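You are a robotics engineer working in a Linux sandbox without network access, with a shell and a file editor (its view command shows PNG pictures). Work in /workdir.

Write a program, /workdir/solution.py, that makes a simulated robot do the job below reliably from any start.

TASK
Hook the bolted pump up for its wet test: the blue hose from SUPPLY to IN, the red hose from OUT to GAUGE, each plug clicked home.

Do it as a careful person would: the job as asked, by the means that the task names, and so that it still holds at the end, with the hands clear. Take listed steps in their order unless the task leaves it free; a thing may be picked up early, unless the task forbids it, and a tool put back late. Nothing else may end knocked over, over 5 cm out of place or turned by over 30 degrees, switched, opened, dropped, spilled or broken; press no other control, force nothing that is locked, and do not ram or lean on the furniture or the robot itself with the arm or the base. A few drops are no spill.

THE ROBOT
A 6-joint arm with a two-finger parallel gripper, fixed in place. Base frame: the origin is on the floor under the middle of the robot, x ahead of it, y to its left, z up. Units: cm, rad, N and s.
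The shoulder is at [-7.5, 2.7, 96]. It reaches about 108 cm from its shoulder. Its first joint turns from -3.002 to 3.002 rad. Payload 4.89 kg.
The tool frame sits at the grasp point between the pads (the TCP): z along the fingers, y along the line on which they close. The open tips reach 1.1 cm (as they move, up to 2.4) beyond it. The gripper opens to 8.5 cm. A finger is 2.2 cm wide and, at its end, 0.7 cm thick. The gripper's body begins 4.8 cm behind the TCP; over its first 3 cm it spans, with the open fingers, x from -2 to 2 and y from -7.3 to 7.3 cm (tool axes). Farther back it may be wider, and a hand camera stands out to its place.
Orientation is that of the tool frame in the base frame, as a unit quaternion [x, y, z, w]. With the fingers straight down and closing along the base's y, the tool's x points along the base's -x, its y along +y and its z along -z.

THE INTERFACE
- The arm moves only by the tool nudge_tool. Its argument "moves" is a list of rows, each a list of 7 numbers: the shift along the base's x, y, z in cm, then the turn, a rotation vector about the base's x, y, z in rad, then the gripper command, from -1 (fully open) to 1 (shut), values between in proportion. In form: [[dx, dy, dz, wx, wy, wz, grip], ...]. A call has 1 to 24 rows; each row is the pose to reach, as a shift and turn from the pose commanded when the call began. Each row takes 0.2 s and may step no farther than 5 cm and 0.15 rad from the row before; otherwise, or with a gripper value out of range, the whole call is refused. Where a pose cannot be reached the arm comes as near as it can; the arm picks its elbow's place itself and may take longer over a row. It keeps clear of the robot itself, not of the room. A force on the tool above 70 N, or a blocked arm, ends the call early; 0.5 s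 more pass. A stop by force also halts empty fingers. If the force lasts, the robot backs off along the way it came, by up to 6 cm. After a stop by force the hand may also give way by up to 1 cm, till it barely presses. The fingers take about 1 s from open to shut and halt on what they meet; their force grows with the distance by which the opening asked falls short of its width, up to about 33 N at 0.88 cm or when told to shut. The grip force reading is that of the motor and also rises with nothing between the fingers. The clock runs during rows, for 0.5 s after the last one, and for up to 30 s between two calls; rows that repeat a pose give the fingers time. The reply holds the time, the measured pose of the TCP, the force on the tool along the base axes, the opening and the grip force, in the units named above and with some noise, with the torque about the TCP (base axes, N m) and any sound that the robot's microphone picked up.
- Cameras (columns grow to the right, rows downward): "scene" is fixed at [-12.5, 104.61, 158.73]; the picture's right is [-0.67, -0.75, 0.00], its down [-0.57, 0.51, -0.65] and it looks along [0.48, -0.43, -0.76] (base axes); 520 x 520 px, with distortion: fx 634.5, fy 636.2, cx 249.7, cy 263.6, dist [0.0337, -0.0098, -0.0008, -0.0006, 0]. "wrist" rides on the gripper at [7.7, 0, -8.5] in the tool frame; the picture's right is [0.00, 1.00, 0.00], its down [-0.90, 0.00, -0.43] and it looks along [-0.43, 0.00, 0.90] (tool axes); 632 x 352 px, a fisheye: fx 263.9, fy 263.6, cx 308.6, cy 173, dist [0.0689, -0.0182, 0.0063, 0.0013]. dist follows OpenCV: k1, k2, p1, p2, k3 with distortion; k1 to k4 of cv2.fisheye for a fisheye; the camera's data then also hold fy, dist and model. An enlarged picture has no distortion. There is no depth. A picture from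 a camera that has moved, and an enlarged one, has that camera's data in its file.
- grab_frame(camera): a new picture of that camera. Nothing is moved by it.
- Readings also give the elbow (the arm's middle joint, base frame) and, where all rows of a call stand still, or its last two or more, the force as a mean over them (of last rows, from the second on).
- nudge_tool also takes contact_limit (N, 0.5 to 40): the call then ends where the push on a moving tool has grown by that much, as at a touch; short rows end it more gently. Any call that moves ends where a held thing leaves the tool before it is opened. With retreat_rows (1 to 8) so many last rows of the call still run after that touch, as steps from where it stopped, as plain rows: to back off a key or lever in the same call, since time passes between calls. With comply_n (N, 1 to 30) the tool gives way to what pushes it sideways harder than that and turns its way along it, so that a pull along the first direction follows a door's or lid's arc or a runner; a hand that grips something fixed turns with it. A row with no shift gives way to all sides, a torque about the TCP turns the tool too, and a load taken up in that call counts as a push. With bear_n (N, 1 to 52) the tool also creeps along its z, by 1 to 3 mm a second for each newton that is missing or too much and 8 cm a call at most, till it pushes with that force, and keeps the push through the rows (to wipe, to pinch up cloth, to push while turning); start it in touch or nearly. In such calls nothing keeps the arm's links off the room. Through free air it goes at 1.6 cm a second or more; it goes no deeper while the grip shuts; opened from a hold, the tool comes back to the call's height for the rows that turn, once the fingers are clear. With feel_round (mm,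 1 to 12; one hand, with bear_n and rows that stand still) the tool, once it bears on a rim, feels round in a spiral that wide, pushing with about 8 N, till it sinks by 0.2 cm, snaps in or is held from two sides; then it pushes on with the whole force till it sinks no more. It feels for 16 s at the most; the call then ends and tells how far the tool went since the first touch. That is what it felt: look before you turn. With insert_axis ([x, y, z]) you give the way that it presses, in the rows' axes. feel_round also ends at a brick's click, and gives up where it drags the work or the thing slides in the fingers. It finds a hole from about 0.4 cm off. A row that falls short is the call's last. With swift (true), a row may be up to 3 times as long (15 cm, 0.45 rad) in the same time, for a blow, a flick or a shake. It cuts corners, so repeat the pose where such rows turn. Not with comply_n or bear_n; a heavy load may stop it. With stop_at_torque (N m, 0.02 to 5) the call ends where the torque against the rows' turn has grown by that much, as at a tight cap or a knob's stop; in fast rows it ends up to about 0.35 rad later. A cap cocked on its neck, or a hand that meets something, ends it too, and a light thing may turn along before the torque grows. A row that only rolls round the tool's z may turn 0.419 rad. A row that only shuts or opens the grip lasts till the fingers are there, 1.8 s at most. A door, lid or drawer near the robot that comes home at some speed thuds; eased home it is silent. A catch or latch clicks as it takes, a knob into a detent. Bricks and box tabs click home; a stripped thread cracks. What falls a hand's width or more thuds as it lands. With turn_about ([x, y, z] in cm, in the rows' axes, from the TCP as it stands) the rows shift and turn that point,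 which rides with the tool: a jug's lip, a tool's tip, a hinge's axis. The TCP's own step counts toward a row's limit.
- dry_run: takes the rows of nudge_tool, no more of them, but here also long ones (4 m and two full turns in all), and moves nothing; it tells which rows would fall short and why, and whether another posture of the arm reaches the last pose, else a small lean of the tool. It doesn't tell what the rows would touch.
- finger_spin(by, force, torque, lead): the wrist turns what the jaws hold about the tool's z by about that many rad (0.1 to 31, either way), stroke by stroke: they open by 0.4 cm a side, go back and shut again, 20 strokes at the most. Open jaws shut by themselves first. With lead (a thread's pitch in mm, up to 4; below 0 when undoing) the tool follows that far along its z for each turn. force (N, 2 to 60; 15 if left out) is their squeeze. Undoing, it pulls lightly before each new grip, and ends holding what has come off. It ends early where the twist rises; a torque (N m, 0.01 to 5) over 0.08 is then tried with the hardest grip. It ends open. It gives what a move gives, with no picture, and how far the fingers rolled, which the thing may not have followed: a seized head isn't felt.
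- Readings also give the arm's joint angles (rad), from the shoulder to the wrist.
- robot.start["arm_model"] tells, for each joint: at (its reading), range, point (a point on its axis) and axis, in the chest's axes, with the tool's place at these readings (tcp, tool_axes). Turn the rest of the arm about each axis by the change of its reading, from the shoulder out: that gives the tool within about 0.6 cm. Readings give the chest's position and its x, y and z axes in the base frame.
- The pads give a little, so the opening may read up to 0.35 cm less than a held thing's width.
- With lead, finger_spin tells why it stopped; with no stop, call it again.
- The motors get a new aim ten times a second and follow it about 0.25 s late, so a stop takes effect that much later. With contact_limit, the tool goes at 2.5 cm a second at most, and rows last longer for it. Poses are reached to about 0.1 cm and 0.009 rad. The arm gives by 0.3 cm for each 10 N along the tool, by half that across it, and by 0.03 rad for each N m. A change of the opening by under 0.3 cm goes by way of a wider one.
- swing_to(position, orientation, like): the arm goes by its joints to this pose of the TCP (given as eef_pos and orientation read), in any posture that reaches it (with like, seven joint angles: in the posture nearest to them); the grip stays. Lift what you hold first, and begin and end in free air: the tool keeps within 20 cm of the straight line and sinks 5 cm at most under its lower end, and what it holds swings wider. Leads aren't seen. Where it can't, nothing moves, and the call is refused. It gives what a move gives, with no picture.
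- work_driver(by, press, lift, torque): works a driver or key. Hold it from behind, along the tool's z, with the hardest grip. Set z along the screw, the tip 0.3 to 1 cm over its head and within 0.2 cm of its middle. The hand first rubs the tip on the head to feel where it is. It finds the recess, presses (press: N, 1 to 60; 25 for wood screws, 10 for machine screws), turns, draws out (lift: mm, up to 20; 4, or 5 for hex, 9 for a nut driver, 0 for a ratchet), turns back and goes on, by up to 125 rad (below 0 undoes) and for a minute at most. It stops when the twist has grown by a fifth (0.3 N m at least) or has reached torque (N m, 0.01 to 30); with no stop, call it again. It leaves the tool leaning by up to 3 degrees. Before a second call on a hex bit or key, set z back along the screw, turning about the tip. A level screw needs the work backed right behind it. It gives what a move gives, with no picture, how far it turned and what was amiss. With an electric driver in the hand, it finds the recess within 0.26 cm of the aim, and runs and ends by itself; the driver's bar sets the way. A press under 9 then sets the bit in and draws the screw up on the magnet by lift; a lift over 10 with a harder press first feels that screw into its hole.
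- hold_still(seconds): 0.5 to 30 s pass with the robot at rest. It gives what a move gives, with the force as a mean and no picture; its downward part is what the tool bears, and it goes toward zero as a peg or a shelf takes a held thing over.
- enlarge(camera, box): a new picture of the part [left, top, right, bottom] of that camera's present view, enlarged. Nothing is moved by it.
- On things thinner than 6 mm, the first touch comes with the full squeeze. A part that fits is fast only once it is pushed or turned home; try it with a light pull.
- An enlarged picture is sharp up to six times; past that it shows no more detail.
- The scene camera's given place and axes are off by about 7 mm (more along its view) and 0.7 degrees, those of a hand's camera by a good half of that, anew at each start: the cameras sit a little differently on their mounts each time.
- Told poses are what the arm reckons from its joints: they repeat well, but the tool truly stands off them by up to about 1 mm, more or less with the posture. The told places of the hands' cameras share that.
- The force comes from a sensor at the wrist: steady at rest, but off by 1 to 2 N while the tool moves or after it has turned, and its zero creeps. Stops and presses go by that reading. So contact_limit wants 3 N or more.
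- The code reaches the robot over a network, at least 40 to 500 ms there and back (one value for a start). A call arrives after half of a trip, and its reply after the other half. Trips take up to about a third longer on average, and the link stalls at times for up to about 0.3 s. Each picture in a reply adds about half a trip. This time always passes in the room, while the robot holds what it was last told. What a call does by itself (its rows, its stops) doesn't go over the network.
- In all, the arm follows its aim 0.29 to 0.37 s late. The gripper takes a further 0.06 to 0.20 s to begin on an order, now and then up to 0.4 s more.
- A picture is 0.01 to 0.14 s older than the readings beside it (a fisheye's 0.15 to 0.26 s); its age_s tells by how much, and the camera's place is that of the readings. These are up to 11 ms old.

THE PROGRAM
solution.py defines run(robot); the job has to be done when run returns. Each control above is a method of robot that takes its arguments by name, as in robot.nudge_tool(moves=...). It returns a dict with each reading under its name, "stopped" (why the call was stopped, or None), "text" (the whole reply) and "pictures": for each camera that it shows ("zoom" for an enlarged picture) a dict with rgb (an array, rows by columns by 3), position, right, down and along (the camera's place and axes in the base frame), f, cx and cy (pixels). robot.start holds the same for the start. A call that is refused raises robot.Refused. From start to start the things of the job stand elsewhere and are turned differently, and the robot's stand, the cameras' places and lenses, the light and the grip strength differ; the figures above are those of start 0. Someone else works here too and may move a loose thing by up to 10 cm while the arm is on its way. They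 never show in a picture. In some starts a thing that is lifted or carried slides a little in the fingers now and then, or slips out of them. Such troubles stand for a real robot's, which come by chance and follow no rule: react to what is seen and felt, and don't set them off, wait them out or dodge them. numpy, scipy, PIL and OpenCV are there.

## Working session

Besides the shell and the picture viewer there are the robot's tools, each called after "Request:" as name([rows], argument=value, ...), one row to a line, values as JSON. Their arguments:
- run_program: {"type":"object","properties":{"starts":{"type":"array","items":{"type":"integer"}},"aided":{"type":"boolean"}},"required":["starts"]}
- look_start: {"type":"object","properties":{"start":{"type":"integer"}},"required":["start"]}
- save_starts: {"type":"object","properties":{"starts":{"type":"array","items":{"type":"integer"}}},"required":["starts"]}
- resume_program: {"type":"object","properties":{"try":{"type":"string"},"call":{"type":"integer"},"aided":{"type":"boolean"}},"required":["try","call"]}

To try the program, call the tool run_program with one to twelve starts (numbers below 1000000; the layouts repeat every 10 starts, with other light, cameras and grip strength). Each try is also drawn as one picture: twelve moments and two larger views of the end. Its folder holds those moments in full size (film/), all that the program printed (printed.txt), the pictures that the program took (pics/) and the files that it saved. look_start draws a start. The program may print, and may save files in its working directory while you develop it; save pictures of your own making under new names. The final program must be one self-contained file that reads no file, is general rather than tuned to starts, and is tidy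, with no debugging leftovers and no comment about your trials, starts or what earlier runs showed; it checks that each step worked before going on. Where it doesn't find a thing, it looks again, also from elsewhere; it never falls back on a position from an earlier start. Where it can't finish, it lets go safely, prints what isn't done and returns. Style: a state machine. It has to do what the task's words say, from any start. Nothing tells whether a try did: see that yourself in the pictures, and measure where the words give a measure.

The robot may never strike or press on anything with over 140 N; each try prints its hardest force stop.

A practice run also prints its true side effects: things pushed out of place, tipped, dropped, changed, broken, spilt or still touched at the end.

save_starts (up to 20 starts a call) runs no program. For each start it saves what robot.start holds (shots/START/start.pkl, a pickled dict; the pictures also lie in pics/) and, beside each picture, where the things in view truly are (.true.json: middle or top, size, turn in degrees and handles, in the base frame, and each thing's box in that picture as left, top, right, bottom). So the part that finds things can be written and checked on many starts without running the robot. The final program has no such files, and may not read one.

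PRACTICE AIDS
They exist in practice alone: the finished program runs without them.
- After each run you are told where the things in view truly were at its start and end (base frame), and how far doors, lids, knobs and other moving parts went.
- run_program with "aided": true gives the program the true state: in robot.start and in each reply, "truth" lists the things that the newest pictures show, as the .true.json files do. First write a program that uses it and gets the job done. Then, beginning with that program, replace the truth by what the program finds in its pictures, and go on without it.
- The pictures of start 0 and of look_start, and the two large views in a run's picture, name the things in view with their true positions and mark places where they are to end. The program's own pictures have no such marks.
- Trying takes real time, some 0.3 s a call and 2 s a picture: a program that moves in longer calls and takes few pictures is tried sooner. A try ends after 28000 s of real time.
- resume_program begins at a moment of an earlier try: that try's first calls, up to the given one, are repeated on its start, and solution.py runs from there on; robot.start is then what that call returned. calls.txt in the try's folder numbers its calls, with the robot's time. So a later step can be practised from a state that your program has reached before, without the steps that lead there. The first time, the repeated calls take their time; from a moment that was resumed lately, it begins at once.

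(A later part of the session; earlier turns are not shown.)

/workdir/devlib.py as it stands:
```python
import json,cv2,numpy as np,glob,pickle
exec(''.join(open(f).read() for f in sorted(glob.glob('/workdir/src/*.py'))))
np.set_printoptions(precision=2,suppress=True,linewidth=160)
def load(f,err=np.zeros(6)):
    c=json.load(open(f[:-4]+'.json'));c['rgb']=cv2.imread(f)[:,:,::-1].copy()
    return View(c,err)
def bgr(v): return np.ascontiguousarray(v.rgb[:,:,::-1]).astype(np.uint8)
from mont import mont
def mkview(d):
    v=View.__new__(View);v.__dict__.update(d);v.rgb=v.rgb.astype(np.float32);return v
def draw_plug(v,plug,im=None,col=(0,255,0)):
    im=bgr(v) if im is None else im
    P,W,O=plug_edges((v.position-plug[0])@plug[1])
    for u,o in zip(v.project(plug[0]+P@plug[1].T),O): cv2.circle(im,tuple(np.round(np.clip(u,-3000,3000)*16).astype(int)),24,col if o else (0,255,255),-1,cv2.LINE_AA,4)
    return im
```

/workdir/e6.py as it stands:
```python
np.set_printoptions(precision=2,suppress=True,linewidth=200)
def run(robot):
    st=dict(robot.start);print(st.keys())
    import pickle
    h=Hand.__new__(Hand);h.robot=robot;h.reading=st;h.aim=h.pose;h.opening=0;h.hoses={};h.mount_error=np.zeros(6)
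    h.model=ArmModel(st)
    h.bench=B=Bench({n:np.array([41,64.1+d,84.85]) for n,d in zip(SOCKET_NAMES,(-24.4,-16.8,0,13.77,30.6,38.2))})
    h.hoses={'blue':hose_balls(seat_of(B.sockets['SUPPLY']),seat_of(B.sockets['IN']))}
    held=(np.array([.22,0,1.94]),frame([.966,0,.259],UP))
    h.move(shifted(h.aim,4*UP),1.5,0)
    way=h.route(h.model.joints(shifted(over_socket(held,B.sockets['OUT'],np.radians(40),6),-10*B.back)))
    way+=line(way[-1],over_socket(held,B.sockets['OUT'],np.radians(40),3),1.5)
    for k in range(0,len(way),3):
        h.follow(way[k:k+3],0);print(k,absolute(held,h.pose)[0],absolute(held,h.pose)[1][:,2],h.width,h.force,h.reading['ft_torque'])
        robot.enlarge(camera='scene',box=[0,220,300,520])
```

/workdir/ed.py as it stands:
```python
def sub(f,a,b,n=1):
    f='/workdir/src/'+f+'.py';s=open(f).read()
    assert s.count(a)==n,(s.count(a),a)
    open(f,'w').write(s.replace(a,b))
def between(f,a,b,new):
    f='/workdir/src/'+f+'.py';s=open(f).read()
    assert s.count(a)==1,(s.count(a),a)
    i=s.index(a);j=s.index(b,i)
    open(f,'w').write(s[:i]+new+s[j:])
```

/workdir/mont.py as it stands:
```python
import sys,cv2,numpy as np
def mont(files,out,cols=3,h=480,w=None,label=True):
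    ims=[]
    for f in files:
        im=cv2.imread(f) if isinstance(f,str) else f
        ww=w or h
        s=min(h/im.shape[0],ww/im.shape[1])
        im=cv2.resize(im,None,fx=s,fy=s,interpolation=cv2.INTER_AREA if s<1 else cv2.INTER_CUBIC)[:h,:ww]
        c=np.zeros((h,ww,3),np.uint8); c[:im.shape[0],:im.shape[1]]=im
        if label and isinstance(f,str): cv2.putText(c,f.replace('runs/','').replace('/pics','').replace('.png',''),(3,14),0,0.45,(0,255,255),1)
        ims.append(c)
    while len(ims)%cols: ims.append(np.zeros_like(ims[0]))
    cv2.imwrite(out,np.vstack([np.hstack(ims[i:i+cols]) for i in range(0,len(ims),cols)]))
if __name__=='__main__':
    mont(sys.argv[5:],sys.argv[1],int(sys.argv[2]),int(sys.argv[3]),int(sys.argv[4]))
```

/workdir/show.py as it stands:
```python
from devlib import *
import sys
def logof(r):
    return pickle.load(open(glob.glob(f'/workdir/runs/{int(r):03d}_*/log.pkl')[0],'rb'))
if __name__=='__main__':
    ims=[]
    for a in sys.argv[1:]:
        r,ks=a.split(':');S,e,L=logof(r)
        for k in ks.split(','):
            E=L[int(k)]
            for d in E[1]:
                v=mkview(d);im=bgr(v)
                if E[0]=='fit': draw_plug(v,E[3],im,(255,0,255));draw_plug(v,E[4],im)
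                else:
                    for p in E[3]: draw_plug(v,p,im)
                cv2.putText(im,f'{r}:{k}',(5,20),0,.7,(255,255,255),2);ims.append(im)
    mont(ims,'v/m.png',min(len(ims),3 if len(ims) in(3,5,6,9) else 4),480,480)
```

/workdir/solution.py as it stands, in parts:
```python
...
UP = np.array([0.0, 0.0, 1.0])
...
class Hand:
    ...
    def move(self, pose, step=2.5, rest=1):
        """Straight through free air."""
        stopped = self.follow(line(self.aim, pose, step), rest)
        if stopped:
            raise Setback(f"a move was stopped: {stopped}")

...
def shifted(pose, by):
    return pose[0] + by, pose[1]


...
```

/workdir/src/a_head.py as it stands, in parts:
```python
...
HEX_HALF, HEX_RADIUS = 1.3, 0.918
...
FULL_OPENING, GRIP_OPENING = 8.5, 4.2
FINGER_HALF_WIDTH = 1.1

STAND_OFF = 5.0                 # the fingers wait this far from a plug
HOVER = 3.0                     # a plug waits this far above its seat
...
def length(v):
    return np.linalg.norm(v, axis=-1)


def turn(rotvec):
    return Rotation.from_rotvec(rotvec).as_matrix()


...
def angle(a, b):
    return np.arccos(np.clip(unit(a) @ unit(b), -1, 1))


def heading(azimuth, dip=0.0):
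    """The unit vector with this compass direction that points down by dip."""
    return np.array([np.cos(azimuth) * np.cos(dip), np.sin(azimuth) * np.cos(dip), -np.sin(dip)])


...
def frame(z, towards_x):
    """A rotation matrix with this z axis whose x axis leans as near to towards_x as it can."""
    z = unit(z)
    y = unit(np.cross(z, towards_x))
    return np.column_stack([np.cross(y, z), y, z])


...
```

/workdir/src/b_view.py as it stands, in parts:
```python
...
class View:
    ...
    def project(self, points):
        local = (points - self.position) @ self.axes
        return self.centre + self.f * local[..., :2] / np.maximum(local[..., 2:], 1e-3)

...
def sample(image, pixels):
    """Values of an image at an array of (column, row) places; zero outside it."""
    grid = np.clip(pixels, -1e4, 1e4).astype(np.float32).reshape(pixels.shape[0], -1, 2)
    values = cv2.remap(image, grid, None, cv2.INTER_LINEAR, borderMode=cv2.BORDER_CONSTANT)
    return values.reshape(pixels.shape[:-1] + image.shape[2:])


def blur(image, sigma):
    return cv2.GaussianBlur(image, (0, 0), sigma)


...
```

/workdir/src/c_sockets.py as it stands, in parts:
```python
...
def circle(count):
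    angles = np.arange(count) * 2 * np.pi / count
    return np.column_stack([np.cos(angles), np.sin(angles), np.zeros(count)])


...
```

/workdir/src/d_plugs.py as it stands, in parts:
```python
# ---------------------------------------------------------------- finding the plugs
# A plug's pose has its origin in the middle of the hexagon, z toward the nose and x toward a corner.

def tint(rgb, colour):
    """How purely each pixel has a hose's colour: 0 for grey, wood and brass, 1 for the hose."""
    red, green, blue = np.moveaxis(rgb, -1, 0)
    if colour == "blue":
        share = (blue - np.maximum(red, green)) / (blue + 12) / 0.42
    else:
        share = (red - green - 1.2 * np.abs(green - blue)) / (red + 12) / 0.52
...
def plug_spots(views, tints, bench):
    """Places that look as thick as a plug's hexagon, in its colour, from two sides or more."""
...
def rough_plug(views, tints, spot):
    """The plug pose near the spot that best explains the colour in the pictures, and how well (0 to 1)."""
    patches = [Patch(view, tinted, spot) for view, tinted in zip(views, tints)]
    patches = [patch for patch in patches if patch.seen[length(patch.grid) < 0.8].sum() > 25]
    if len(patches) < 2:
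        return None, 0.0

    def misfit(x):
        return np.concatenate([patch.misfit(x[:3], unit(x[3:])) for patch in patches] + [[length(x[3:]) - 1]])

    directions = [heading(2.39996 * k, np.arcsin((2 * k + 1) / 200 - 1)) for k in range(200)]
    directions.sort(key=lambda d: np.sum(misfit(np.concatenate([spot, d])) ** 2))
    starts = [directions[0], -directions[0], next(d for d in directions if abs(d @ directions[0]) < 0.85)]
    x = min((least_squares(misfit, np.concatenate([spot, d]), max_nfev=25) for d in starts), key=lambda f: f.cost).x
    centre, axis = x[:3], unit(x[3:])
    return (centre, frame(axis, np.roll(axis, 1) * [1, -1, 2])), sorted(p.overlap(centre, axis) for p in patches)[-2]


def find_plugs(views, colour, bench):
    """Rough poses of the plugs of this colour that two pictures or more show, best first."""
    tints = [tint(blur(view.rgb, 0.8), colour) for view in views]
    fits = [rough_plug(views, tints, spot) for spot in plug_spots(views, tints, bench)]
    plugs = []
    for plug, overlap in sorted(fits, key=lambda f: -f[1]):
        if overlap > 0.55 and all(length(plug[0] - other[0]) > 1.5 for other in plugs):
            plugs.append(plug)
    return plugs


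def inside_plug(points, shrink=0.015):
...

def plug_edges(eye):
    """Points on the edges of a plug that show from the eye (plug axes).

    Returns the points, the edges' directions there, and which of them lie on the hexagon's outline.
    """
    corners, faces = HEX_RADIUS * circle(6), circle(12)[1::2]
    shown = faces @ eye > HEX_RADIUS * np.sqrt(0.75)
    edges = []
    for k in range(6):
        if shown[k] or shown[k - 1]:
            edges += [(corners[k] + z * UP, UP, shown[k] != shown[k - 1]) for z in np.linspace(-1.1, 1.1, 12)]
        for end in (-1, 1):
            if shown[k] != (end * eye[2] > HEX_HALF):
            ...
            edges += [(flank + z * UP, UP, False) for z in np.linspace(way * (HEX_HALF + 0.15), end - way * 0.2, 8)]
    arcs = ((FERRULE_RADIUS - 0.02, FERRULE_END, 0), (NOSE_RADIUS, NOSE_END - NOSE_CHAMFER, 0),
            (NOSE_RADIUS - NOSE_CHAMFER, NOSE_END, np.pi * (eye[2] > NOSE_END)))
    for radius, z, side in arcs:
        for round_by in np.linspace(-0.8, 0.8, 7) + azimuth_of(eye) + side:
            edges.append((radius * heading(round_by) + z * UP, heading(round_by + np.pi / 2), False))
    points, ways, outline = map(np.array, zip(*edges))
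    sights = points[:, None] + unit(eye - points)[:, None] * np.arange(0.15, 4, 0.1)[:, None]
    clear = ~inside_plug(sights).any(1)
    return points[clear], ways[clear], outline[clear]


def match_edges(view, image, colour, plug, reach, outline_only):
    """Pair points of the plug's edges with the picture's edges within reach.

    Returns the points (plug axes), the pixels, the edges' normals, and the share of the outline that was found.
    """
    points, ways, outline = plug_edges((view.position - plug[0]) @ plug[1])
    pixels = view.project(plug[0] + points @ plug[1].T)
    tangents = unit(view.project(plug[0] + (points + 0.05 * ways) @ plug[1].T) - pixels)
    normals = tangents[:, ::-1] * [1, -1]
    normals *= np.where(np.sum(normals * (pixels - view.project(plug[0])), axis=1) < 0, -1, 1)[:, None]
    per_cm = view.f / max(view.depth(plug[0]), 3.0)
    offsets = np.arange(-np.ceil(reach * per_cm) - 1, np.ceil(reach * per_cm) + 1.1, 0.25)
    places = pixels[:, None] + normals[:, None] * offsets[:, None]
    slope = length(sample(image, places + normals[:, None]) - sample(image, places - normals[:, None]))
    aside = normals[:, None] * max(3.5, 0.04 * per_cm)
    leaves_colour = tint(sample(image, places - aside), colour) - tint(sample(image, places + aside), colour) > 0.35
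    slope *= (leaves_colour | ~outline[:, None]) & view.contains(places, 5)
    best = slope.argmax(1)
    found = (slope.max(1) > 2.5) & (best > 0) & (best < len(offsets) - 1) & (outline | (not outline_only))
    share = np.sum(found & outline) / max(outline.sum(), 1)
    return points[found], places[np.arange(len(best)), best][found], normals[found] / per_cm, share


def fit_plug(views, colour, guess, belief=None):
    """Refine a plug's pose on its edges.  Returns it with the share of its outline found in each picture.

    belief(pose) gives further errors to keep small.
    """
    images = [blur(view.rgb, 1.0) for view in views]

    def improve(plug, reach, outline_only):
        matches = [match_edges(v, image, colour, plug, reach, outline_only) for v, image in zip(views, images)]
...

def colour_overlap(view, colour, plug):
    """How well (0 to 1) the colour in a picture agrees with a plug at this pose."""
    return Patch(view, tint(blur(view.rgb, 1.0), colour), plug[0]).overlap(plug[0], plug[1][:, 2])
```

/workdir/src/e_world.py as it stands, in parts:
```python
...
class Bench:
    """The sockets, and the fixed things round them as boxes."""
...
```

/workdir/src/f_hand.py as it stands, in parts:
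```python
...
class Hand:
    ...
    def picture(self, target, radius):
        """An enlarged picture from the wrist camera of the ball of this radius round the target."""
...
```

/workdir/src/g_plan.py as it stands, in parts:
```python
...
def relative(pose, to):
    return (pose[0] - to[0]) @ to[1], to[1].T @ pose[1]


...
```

View /workdir/v/m.png

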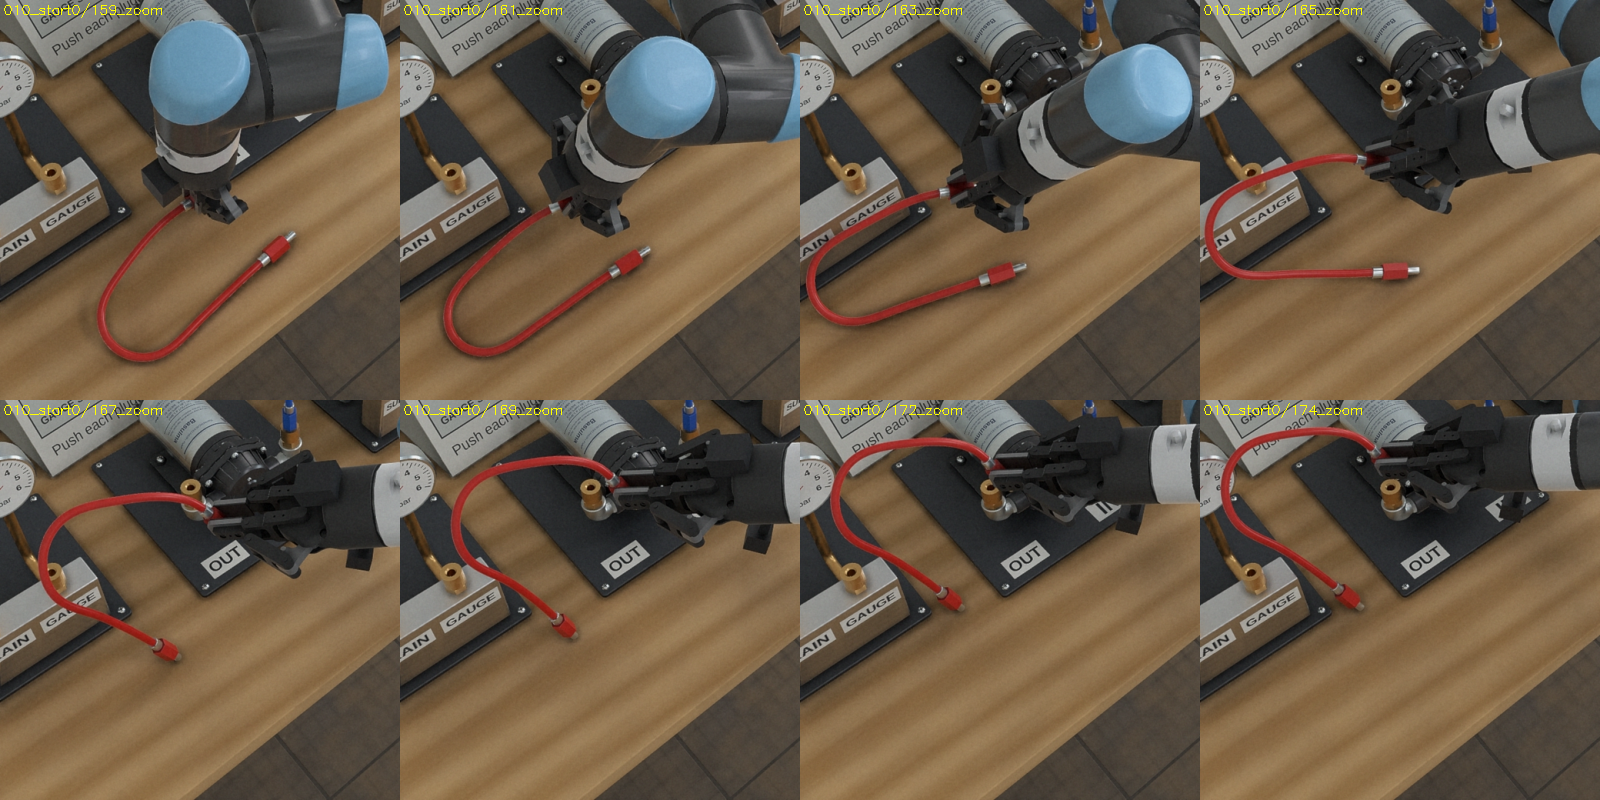

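```bash
cd /workdir && python - <<'EOF'
s=open('e6.py').read()
s=s.replace("    h.move(shifted(h.aim,4*UP),1.5,0)\n","    for k in range(4): h.move(shifted(h.aim,4*UP),1.5,0);print(h.width)\n    robot.enlarge(camera='scene',box=[0,220,300,520])\n")
s+="    robot.enlarge(camera='wrist',box=[230,100,400,270])\n"
open('e6.py','w').write(s)
EOF
cat src/*.py e6.py > solution.py
```

```text
(no output)
```

Request:
resume_program(try="009_start0", call=123)

```text
start 0: the program ran to its end; ended at 303 s after 22 calls; force stops 0; side effects: wt red b is still touched; picture: runs/011_start0/film.png
truly, at the start (base frame, cm): blue test hose middle [26.5, 46.8, 74.5]; blue hose plug middle [23.0, 57.8, 74.8], turned 7.0 degrees; blue hose plug middle [31.0, 57.5, 74.8], turned 8.0 degrees; red test hose middle [25.3, 88.4, 74.5]; red hose plug middle [23.4, 77.0, 74.8], turned 21.0 degrees; red hose plug middle [31.3, 78.5, 74.8], turned 21.0 degrees
truly, at the end (base frame, cm): blue test hose middle [41.7, 55.8, 96.3]; blue hose plug middle [41.0, 47.3, 85.9], turned 57.0 degrees; red test hose middle [37.9, 85.4, 91.5]; red hose plug middle [38.0, 84.3, 76.5], turned -152.0 degrees; red hose plug middle [41.0, 77.8, 88.9], turned -137.0 degrees; hook-up chart middle [72.8, 66.6, 87.3], turned -84.0 degrees
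dict_keys(['stopped', 'text', 'time_s', 'eef_pos', 'orientation', 'force', 'mean force', 'ft_torque', 'gripper_width', 'gripper_force', 'joint angles', 'elbow', "joints allow a turn about the tool's z of", 'chest position', 'chest axes', 'pictures', 'arm_model'])
1.81
1.81
1.81
1.81
0 [33.81 84.66 87.01] [ 0.1  -0.97 -0.21] 1.81 [ 0.9 -0.1  2.1] [0.02, 0.18, 0.0]
3 [35.28 88.34 85.42] [ 0.03 -0.89 -0.46] 1.81 [ 2.  -0.2  4.5] [-0.16, 0.52, 0.05]
6 [35.35 88.97 85.65] [-0.   -0.72 -0.7 ] 1.81 [ 3.4 -0.8  6.5] [-0.35, 0.89, 0.22]
9 [34.13 86.41 87.66] [-0.02 -0.45 -0.89] 1.81 [ 4.8 -0.8  9.6] [-0.75, 1.28, 0.38]
12 [31.92 80.56 90.74] [-0.01 -0.12 -0.99] 1.81 [ 5.6 -1.2 10.9] [-1.03, 1.44, 0.58]
15 [33.9  77.87 91.16] [-0.  0. -1.] 1.81 [ 5.8 -1.1 11.8] [-1.18, 1.51, 0.58]
18 [38.22 77.82 89.85] [-0.  0. -1.] 1.81 [ 5.5 -1.7 11.5] [-1.14, 1.47, 0.61]
21 [41.   77.82 89.  ] [-0.  0. -1.] 1.81 [ 5.6 -1.5 11.7] [-1.15, 1.49, 0.61]
```

```bash
cd /workdir && python mont.py v/m.png 4 360 360 $(ls runs/011_start0/pics/*zoom*.png | tail -8)
```

```text
(no output)
```

View /workdir/v/m.png

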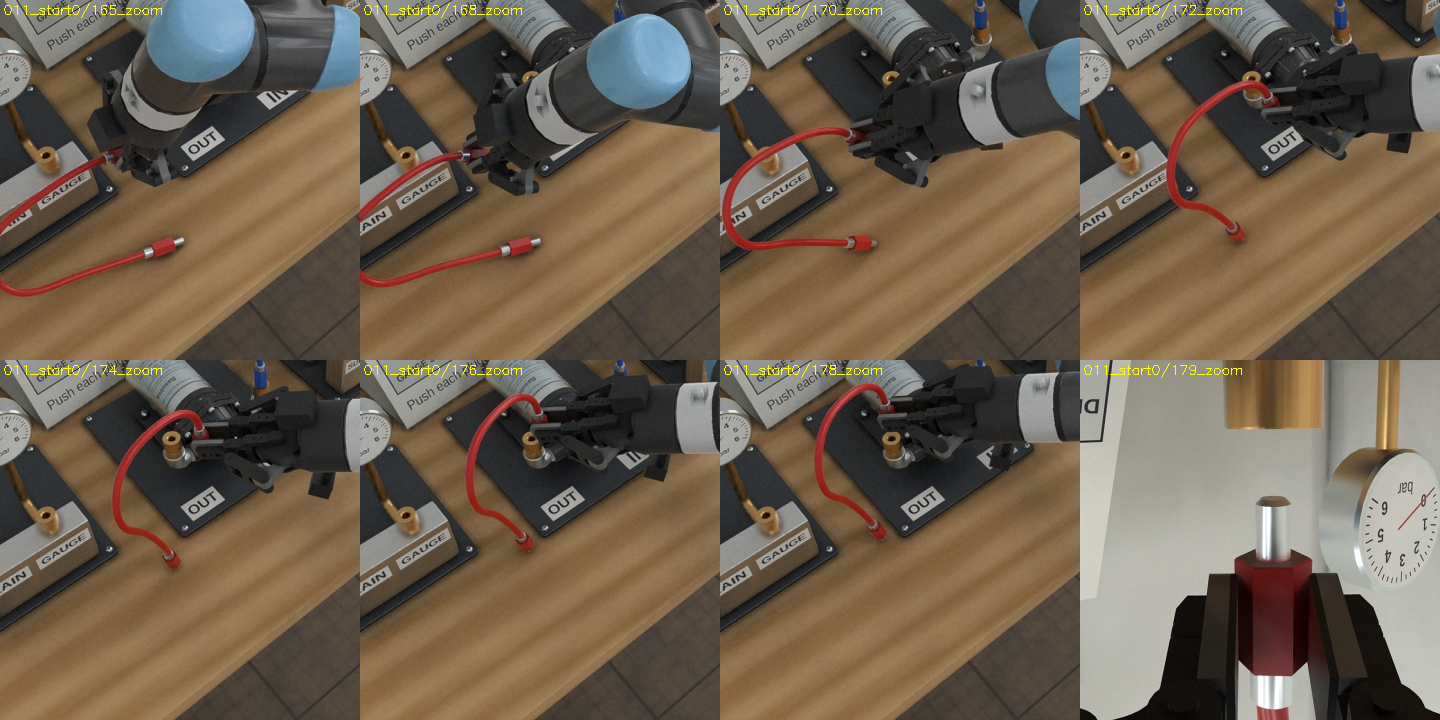

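```bash
cd /workdir && python show.py 9:9
```

```text
(no output)
```

View /workdir/v/m.png

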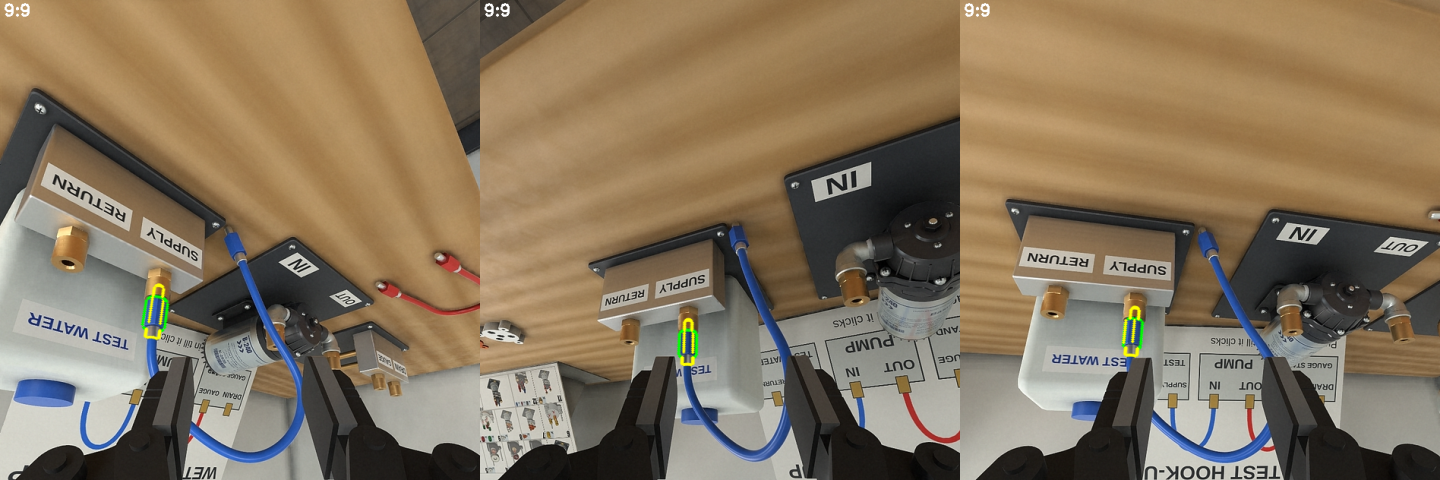

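```bash
cd /workdir && cat > t10.py <<'EOF'
from show import *
r,k=sys.argv[1].split(':')
S,e,L=logof(r);B=Bench(S);E=L[int(k)]
V=[mkview(d) for d in E[1]];T=[tint(blur(v.rgb,.8),E[2]) for v in V]
print([ (v.rgb.shape,v.f) for v in V])
for s in plug_spots(V,T,B):
    p,o=rough_plug(V,T,s);print(s,p and (p[0],p[1][:,2]),o,p and [round(float(colour_overlap(v,E[2],p)),2) for v in V])
mont([cv2.cvtColor((t*255).astype(np.uint8),cv2.COLOR_GRAY2BGR) for t in T],'v/m.png',3,480,480)
EOF
python t10.py 9:9; python t10.py 9:10; python t10.py 8:5;python t10.py 9:30; python t10.py 9:0
```

```text
[((632, 632, 3), 431.0), ((632, 632, 3), 429.2), ((632, 632, 3), 431.0)]
[41.11 47.33 85.55] (array([41.13, 47.34, 86.14]), array([-0.04,  0.01, -1.  ])) 0.8560351164358345 [0.83, 0.84, 0.82]
[38.39 54.04 75.82] (array([38.5 , 54.17, 75.98]), array([-0.43, -0.89, -0.16])) 0.455325574943913 [0.73, 0.38, 0.44]
[51.79 53.78 80.04] (array([51.43, 53.71, 80.11]), array([-0.63, -0.3 , -0.71])) 0.4408909168438684 [0.53, 0.43, 0.0]
[53.84 55.02 83.83] (array([53.85, 55.04, 83.86]), array([0.18, 0.28, 0.94])) 0.41167525713460823 [0.41, 0.56, 0.0]
[((632, 632, 3), 431.0), ((632, 632, 3), 431.0)]
[41.13 47.39 85.5 ] (array([41.51, 47.39, 85.71]), array([-0.52,  0.05, -0.85])) 0.7267513677172763 [0.72, 0.84]
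[38.4  54.14 76.  ] (array([38.25, 54.42, 76.82]), array([ 0.25, -0.18, -0.95])) 0.8454122129881548 [0.83, 0.84]
[51.12 64.06 87.48] None 0.0 None
[((632, 632, 3), 429.2), ((632, 632, 3), 429.2)]
[41.09 47.4  86.24] (array([41.08, 47.39, 86.17]), array([-0.03, -0.03, -1.  ])) 0.8343355475044577 [0.86, 0.84]
[38.32 54.17 75.82] (array([38.15, 54.44, 76.77]), array([ 0.21, -0.23, -0.95])) 0.8321025989503912 [0.82, 0.86]
[52.79 54.51 80.1 ] (array([52.49, 54.39, 79.81]), array([-0.26, -0.32, -0.91])) 0.4583499772631048 [0.45, 0.44]
[54.76 55.75 83.21] (array([54.76, 55.75, 83.17]), array([0.39, 0.35, 0.85])) 0.4008609798990929 [0.4, 0.53]
[((632, 632, 3), 431.0), ((632, 632, 3), 431.0)]
[41.12 77.95 85.52] (array([41.05, 77.9 , 86.09]), array([-0.04,  0.01, -1.  ])) 0.8657308852957711 [0.89, 0.83]
[59.84 89.49 81.81] (array([59.54, 89.24, 81.21]), array([ 0.05, -0.2 , -0.98])) 0.5261307434970821 [0.53, 0.48]
[55.92 86.35 76.22] (array([54.77, 86.22, 76.36]), array([ 0.04, -0.38, -0.92])) 0.40202824324970426 [0.41, 0.48]
[58.89 89.72 84.68] (array([58.82, 89.7 , 84.73]), array([-0.35,  0.05,  0.94])) 0.4744020459076405 [0.64, 0.47]
[37.03 83.97 75.91] (array([36.91, 84.16, 76.71]), array([ 0.2 , -0.21, -0.96])) 0.8569844719937977 [0.86, 0.85]
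[59.18 88.83 80.07] (array([59.31, 88.99, 80.5 ]), array([0.46, 0.37, 0.81])) 0.4473088182521822 [0.44, 0.48]
[((632, 632, 3), 429.2), ((632, 632, 3), 429.2)]
[23.03 57.82 74.57] (array([23.02, 57.57, 74.59]), array([ 0.03,  1.  , -0.  ])) 0.9116779234852636 [0.91, 0.91]
[31.04 57.66 74.74] (array([31.03, 57.26, 74.68]), array([0.03, 1.  , 0.02])) 0.8848271670390717 [0.91, 0.88]
```

```bash
cd /workdir && python - <<'EOF'
from ed import *
between('d_plugs','    directions = [heading(2.39996','    centre, axis = x[:3]','''    directions = [heading(2.39996 * k, np.arcsin((2 * k + 1) / 150 - 1)) for k in range(150)]
    guesses = [np.concatenate([spot + along * way, way]) for way in directions for along in (-0.8, 0, 0.8)]
    guesses.sort(key=lambda x: np.sum(misfit(x) ** 2))
    best = guesses[0]
    starts = [best, best * [1, 1, 1, -1, -1, -1], next(x for x in guesses if abs(x[3:] @ best[3:]) < 0.85)]
    x = min((least_squares(misfit, start, max_nfev=25) for start in starts), key=lambda fit: fit.cost).x
''')
sub('d_plugs','overlap > 0.55','overlap > 0.6')
sub('d_plugs','''def match_edges(view, image, colour, plug, reach, outline_only):
    """Pair points of the plug's edges with the picture's edges within reach.

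    Returns the points (plug axes), the pixels, the edges' normals, and the share of the outline that was found.
    """
    points, ways, outline = plug_edges((view.position - plug[0]) @ plug[1])
''','''def match_edges(view, image, colour, plug, reach, outline_only, in_socket):
    """Pair points of the plug's edges with the picture's edges within reach.

    Returns the points (plug axes), the pixels, the edges' normals, and the share of the outline that was found.
    """
    points, ways, outline = plug_edges((view.position - plug[0]) @ plug[1], in_socket)
''')
sub('d_plugs','''def plug_edges(eye):
    """Points on the edges of a plug that show from the eye (plug axes).

    Returns the points, the edges' directions there, and which of them lie on the hexagon's outline.
''','''def plug_edges(eye, in_socket=False):
    """Points on the edges of a plug that show from the eye (plug axes).

    Returns the points, the edges' directions there, and which of them lie on the hexagon's outline.
    A socket hides the nose and mirrors the hexagon's front.
''')
sub('d_plugs','clear = ~inside_plug(sights).any(1)\n','clear = ~inside_plug(sights).any(1) & ~(in_socket & (points[:, 2] > HEX_HALF - 0.1))\n')
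between('d_plugs','def fit_plug(','def colour_overlap','''def refine_plug(views, colour, starts, stages, belief=None, in_socket=False):
    """Draw each starting pose onto the pictures' edges and keep the best.

    Returns it with the share of its outline found in each picture.  belief(pose) gives further errors to keep small.
    """
    images = [blur(view.rgb, 1.0) for view in views]

    def match(plug, reach, outline_only):
        return [match_edges(view, image, colour, plug, reach, outline_only, in_socket)
                for view, image in zip(views, images)]

    def improve(plug, reach, outline_only):
        matches = match(plug, reach, outline_only)

        def moved(x):
            return plug[0] + x[:3], turn(x[3:]) @ plug[1]

        def misfit(x):
            centre, axes = moved(x)
            errors = [np.sum((view.project(centre + points @ axes.T) - pixels) * normals, axis=1)
                      for view, (points, pixels, normals, _) in zip(views, matches)]
            scaled = np.concatenate(errors) / (reach / 5)
            robust = np.sign(scaled) * np.sqrt(np.log1p(scaled ** 2))
            roll = x[3:] @ plug[1][:, 2] / (0.02 if outline_only else 0.5)
            return np.concatenate([robust, x / 0.5, [roll], belief((centre, axes)) if belief else []])

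        fit = least_squares(misfit, np.zeros(6), max_nfev=12)
        count = sum(len(points) for points, *_ in matches)
        return moved(fit.x), np.sum(np.exp(-fit.fun[:count] ** 2)) - 0.5 * np.sum(fit.fun[count:] ** 2)

    results = []
    for plug in starts:
        for stage in stages:
            plug, merit = improve(plug, *stage)
        results.append((merit, plug))
    plug = max(results, key=lambda result: result[0])[1]
    return plug, [share for *_, share in match(plug, 0.15, True)]


def fit_plug(views, colour, guess, **options):
    """A plug's exact pose from a rough one, however it is rolled, with the shares of its outline found."""
    starts = [(guess[0], guess[1] @ turn(roll * UP)) for roll in np.arange(6) * np.pi / 18]
    return refine_plug(views, colour, starts, OUTLINE_STAGES + EDGE_STAGES, **options)


def edge_maps(view, count=8):
    """For normals in count directions, how clearly (0 to 1) each pixel lies on an edge that runs across them."""
    image = blur(np.sqrt(view.rgb + 4), 2.0)
    down, right = np.gradient(image, axis=(0, 1))
    slopes = np.array([length(right * x + down * y) for x, y, _ in circle(2 * count)[:count]])
    clarity = np.maximum(slopes - np.roll(slopes, count // 2, axis=0) - 0.02, 0)
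    return clarity / (clarity + 0.08)


def fit_held_plug(view, colour, tool, expected, width):
    """The pose of a plug between the pads, however far it has slid or tipped, and the share of its outline found."""
    maps, across_pads = edge_maps(view), tool[1][:, 1]
    tinted = tint(blur(view.rgb, 2.0), colour)
    sight = frame(across_pads, expected[0] - view.position)
    shifts = np.array(list(itertools.product(np.arange(-1.8, 1.9, 0.3), np.arange(-2.4, 2.5, 0.07), [0]))) @ sight.T
    centres = expected[0] - across_pads * ((expected[0] - tool[0]) @ across_pads) + shifts
    off_corners = np.arccos(np.clip((width + PAD_GIVE) / (2 * HEX_RADIUS), np.sqrt(0.75), 1))
    square = frame(np.cross(across_pads, np.cross(expected[1][:, 2], across_pads)), across_pads)
    guesses = []
    for tip, roll in itertools.product(np.arange(-1.0, 1.01, 0.08), (-off_corners, off_corners)):
        axes = turn(tip * across_pads) @ square @ turn(roll * UP)
        points, ways, _ = plug_edges((view.position - expected[0]) @ axes)
        places = centres[:, None] + points @ axes.T
        pixels = view.project(places)
        tangents = view.project(places + 0.05 * ways @ axes.T) - pixels
        bins = np.round(np.arctan2(tangents[..., 0], -tangents[..., 1]) * len(maps) / np.pi).astype(int) % len(maps)
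        columns, rows = np.moveaxis(np.clip(np.round(pixels), 0, np.array(maps.shape[:0:-1]) - 1).astype(int), -1, 0)
        weights = np.where(np.abs(points[:, 2]) < HEX_HALF - 0.1, 0.4, 1.0)
        spine = sample(tinted, view.project(centres[:, None] + np.outer([-0.8, 0, 0.8], axes[:, 2])))
        scores = maps[bins, rows, columns] @ weights / weights.sum() + 0.2 * spine.mean(1)
        guesses.append((scores.max(), (centres[scores.argmax()], axes)))

    def between_pads(plug):
        return [(plug[0] - tool[0]) @ across_pads / 0.05, plug[1][:, 2] @ across_pads / 0.02]

    starts = [plug for _, plug in sorted(guesses, key=lambda guess: -guess[0])[:8]]
    plug, shares = refine_plug([view], colour, starts, EDGE_STAGES, between_pads)
    return plug, shares[0]


''')
s=open('src/d_plugs.py').read();s=s[:s.index('def colour_overlap')];open('src/d_plugs.py','w').write(s)
sub('d_plugs','''x toward a corner.

''','''x toward a corner.

# Rounds of fitting a plug to edges: how far to look for each edge, and whether only for the coloured outline.
OUTLINE_STAGES = ((0.4, True), (0.2, True))
EDGE_STAGES = ((0.12, False), (0.06, False), (0.04, False))


''')
sub('a_head','FINGER_HALF_WIDTH = 1.1\n','FINGER_HALF_WIDTH = 1.1\nPAD_GIVE = 0.03                 # the opening reads this much less than a held plug\'s width\n')
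EOF
cat > t11.py <<'EOF'
from show import *
import time
ims=[]
for r,k,w in [(9,17,1.55),(9,18,1.55),(9,19,1.55),(9,6,1.81),(9,7,1.81),(9,13,1.81),(9,29,1.81),(9,33,1.76),(9,37,1.55),(9,41,1.76),(8,3,1.81),(8,4,1.81)]:
    S,e,L=logof(r);E=L[k];v=mkview(E[1][0]);t=time.time()
    p,s=fit_held_plug(v,E[2],E[5],E[3],w);h=relative(p,E[5]);o=relative(E[4],E[5])
    print(r,k,h[0],'%.1f'%np.degrees(angle(h[1][:,2],UP)),'tip',h[0]+2.7*h[1][:,2],'%.2f'%s,'| old',o[0],'%.1f'%np.degrees(angle(o[1][:,2],UP)),'t %.1f'%(time.time()-t))
    ims.append(draw_plug(v,p)[40:520,156:476])
mont(ims,'v/m.png',6,420,280)
EOF
python t11.py
```

```text
9 17 [0.28 0.03 2.33] 106.9 tip [ 2.86 -0.01  1.54] 0.92 | old [0.18 0.06 2.37] 65.6 t 1.6
9 18 [0.29 0.03 2.34] 106.6 tip [ 2.87 -0.01  1.57] 0.90 | old [-0.4   0.12  3.45] 81.4 t 1.5
9 19 [0.29 0.04 2.34] 106.8 tip [2.87 0.   1.56] 0.90 | old [0.29 0.04 2.34] 106.8 t 1.5
9 6 [-0.07  0.04  2.19] 53.0 tip [2.09 0.05 3.82] 0.89 | old [-0.07  0.04  2.19] 52.8 t 1.7
9 7 [-0.09  0.07  2.21] 52.3 tip [2.05 0.07 3.86] 0.91 | old [-0.09  0.07  2.21] 52.4 t 1.5
9 13 [0.03 0.02 2.11] 46.8 tip [2.   0.02 3.95] 0.85 | old [0.03 0.02 2.09] 46.9 t 1.4
9 29 [0.03 0.02 2.27] 55.4 tip [ 2.25 -0.03  3.8 ] 0.87 | old [0.03 0.02 2.27] 55.3 t 1.6
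9 33 [-0.02  0.    2.03] 52.4 tip [2.11 0.03 3.67] 0.78 | old [-0.02  0.    2.03] 52.3 t 1.4
9 37 [0.09 0.01 1.95] 54.4 tip [2.29 0.01 3.52] 0.91 | old [0.09 0.08 1.95] 54.9 t 1.3
9 41 [ 0.06 -0.02  2.01] 50.6 tip [2.14 0.   3.73] 0.94 | old [ 0.06 -0.02  2.01] 50.7 t 1.5
8 3 [0.08 0.02 2.2 ] 58.8 tip [2.39 0.01 3.6 ] 0.96 | old [0.08 0.02 2.2 ] 58.7 t 1.4
8 4 [0.07 0.02 2.19] 58.3 tip [2.36 0.02 3.61] 0.93 | old [0.07 0.02 2.19] 58.3 t 1.7
```

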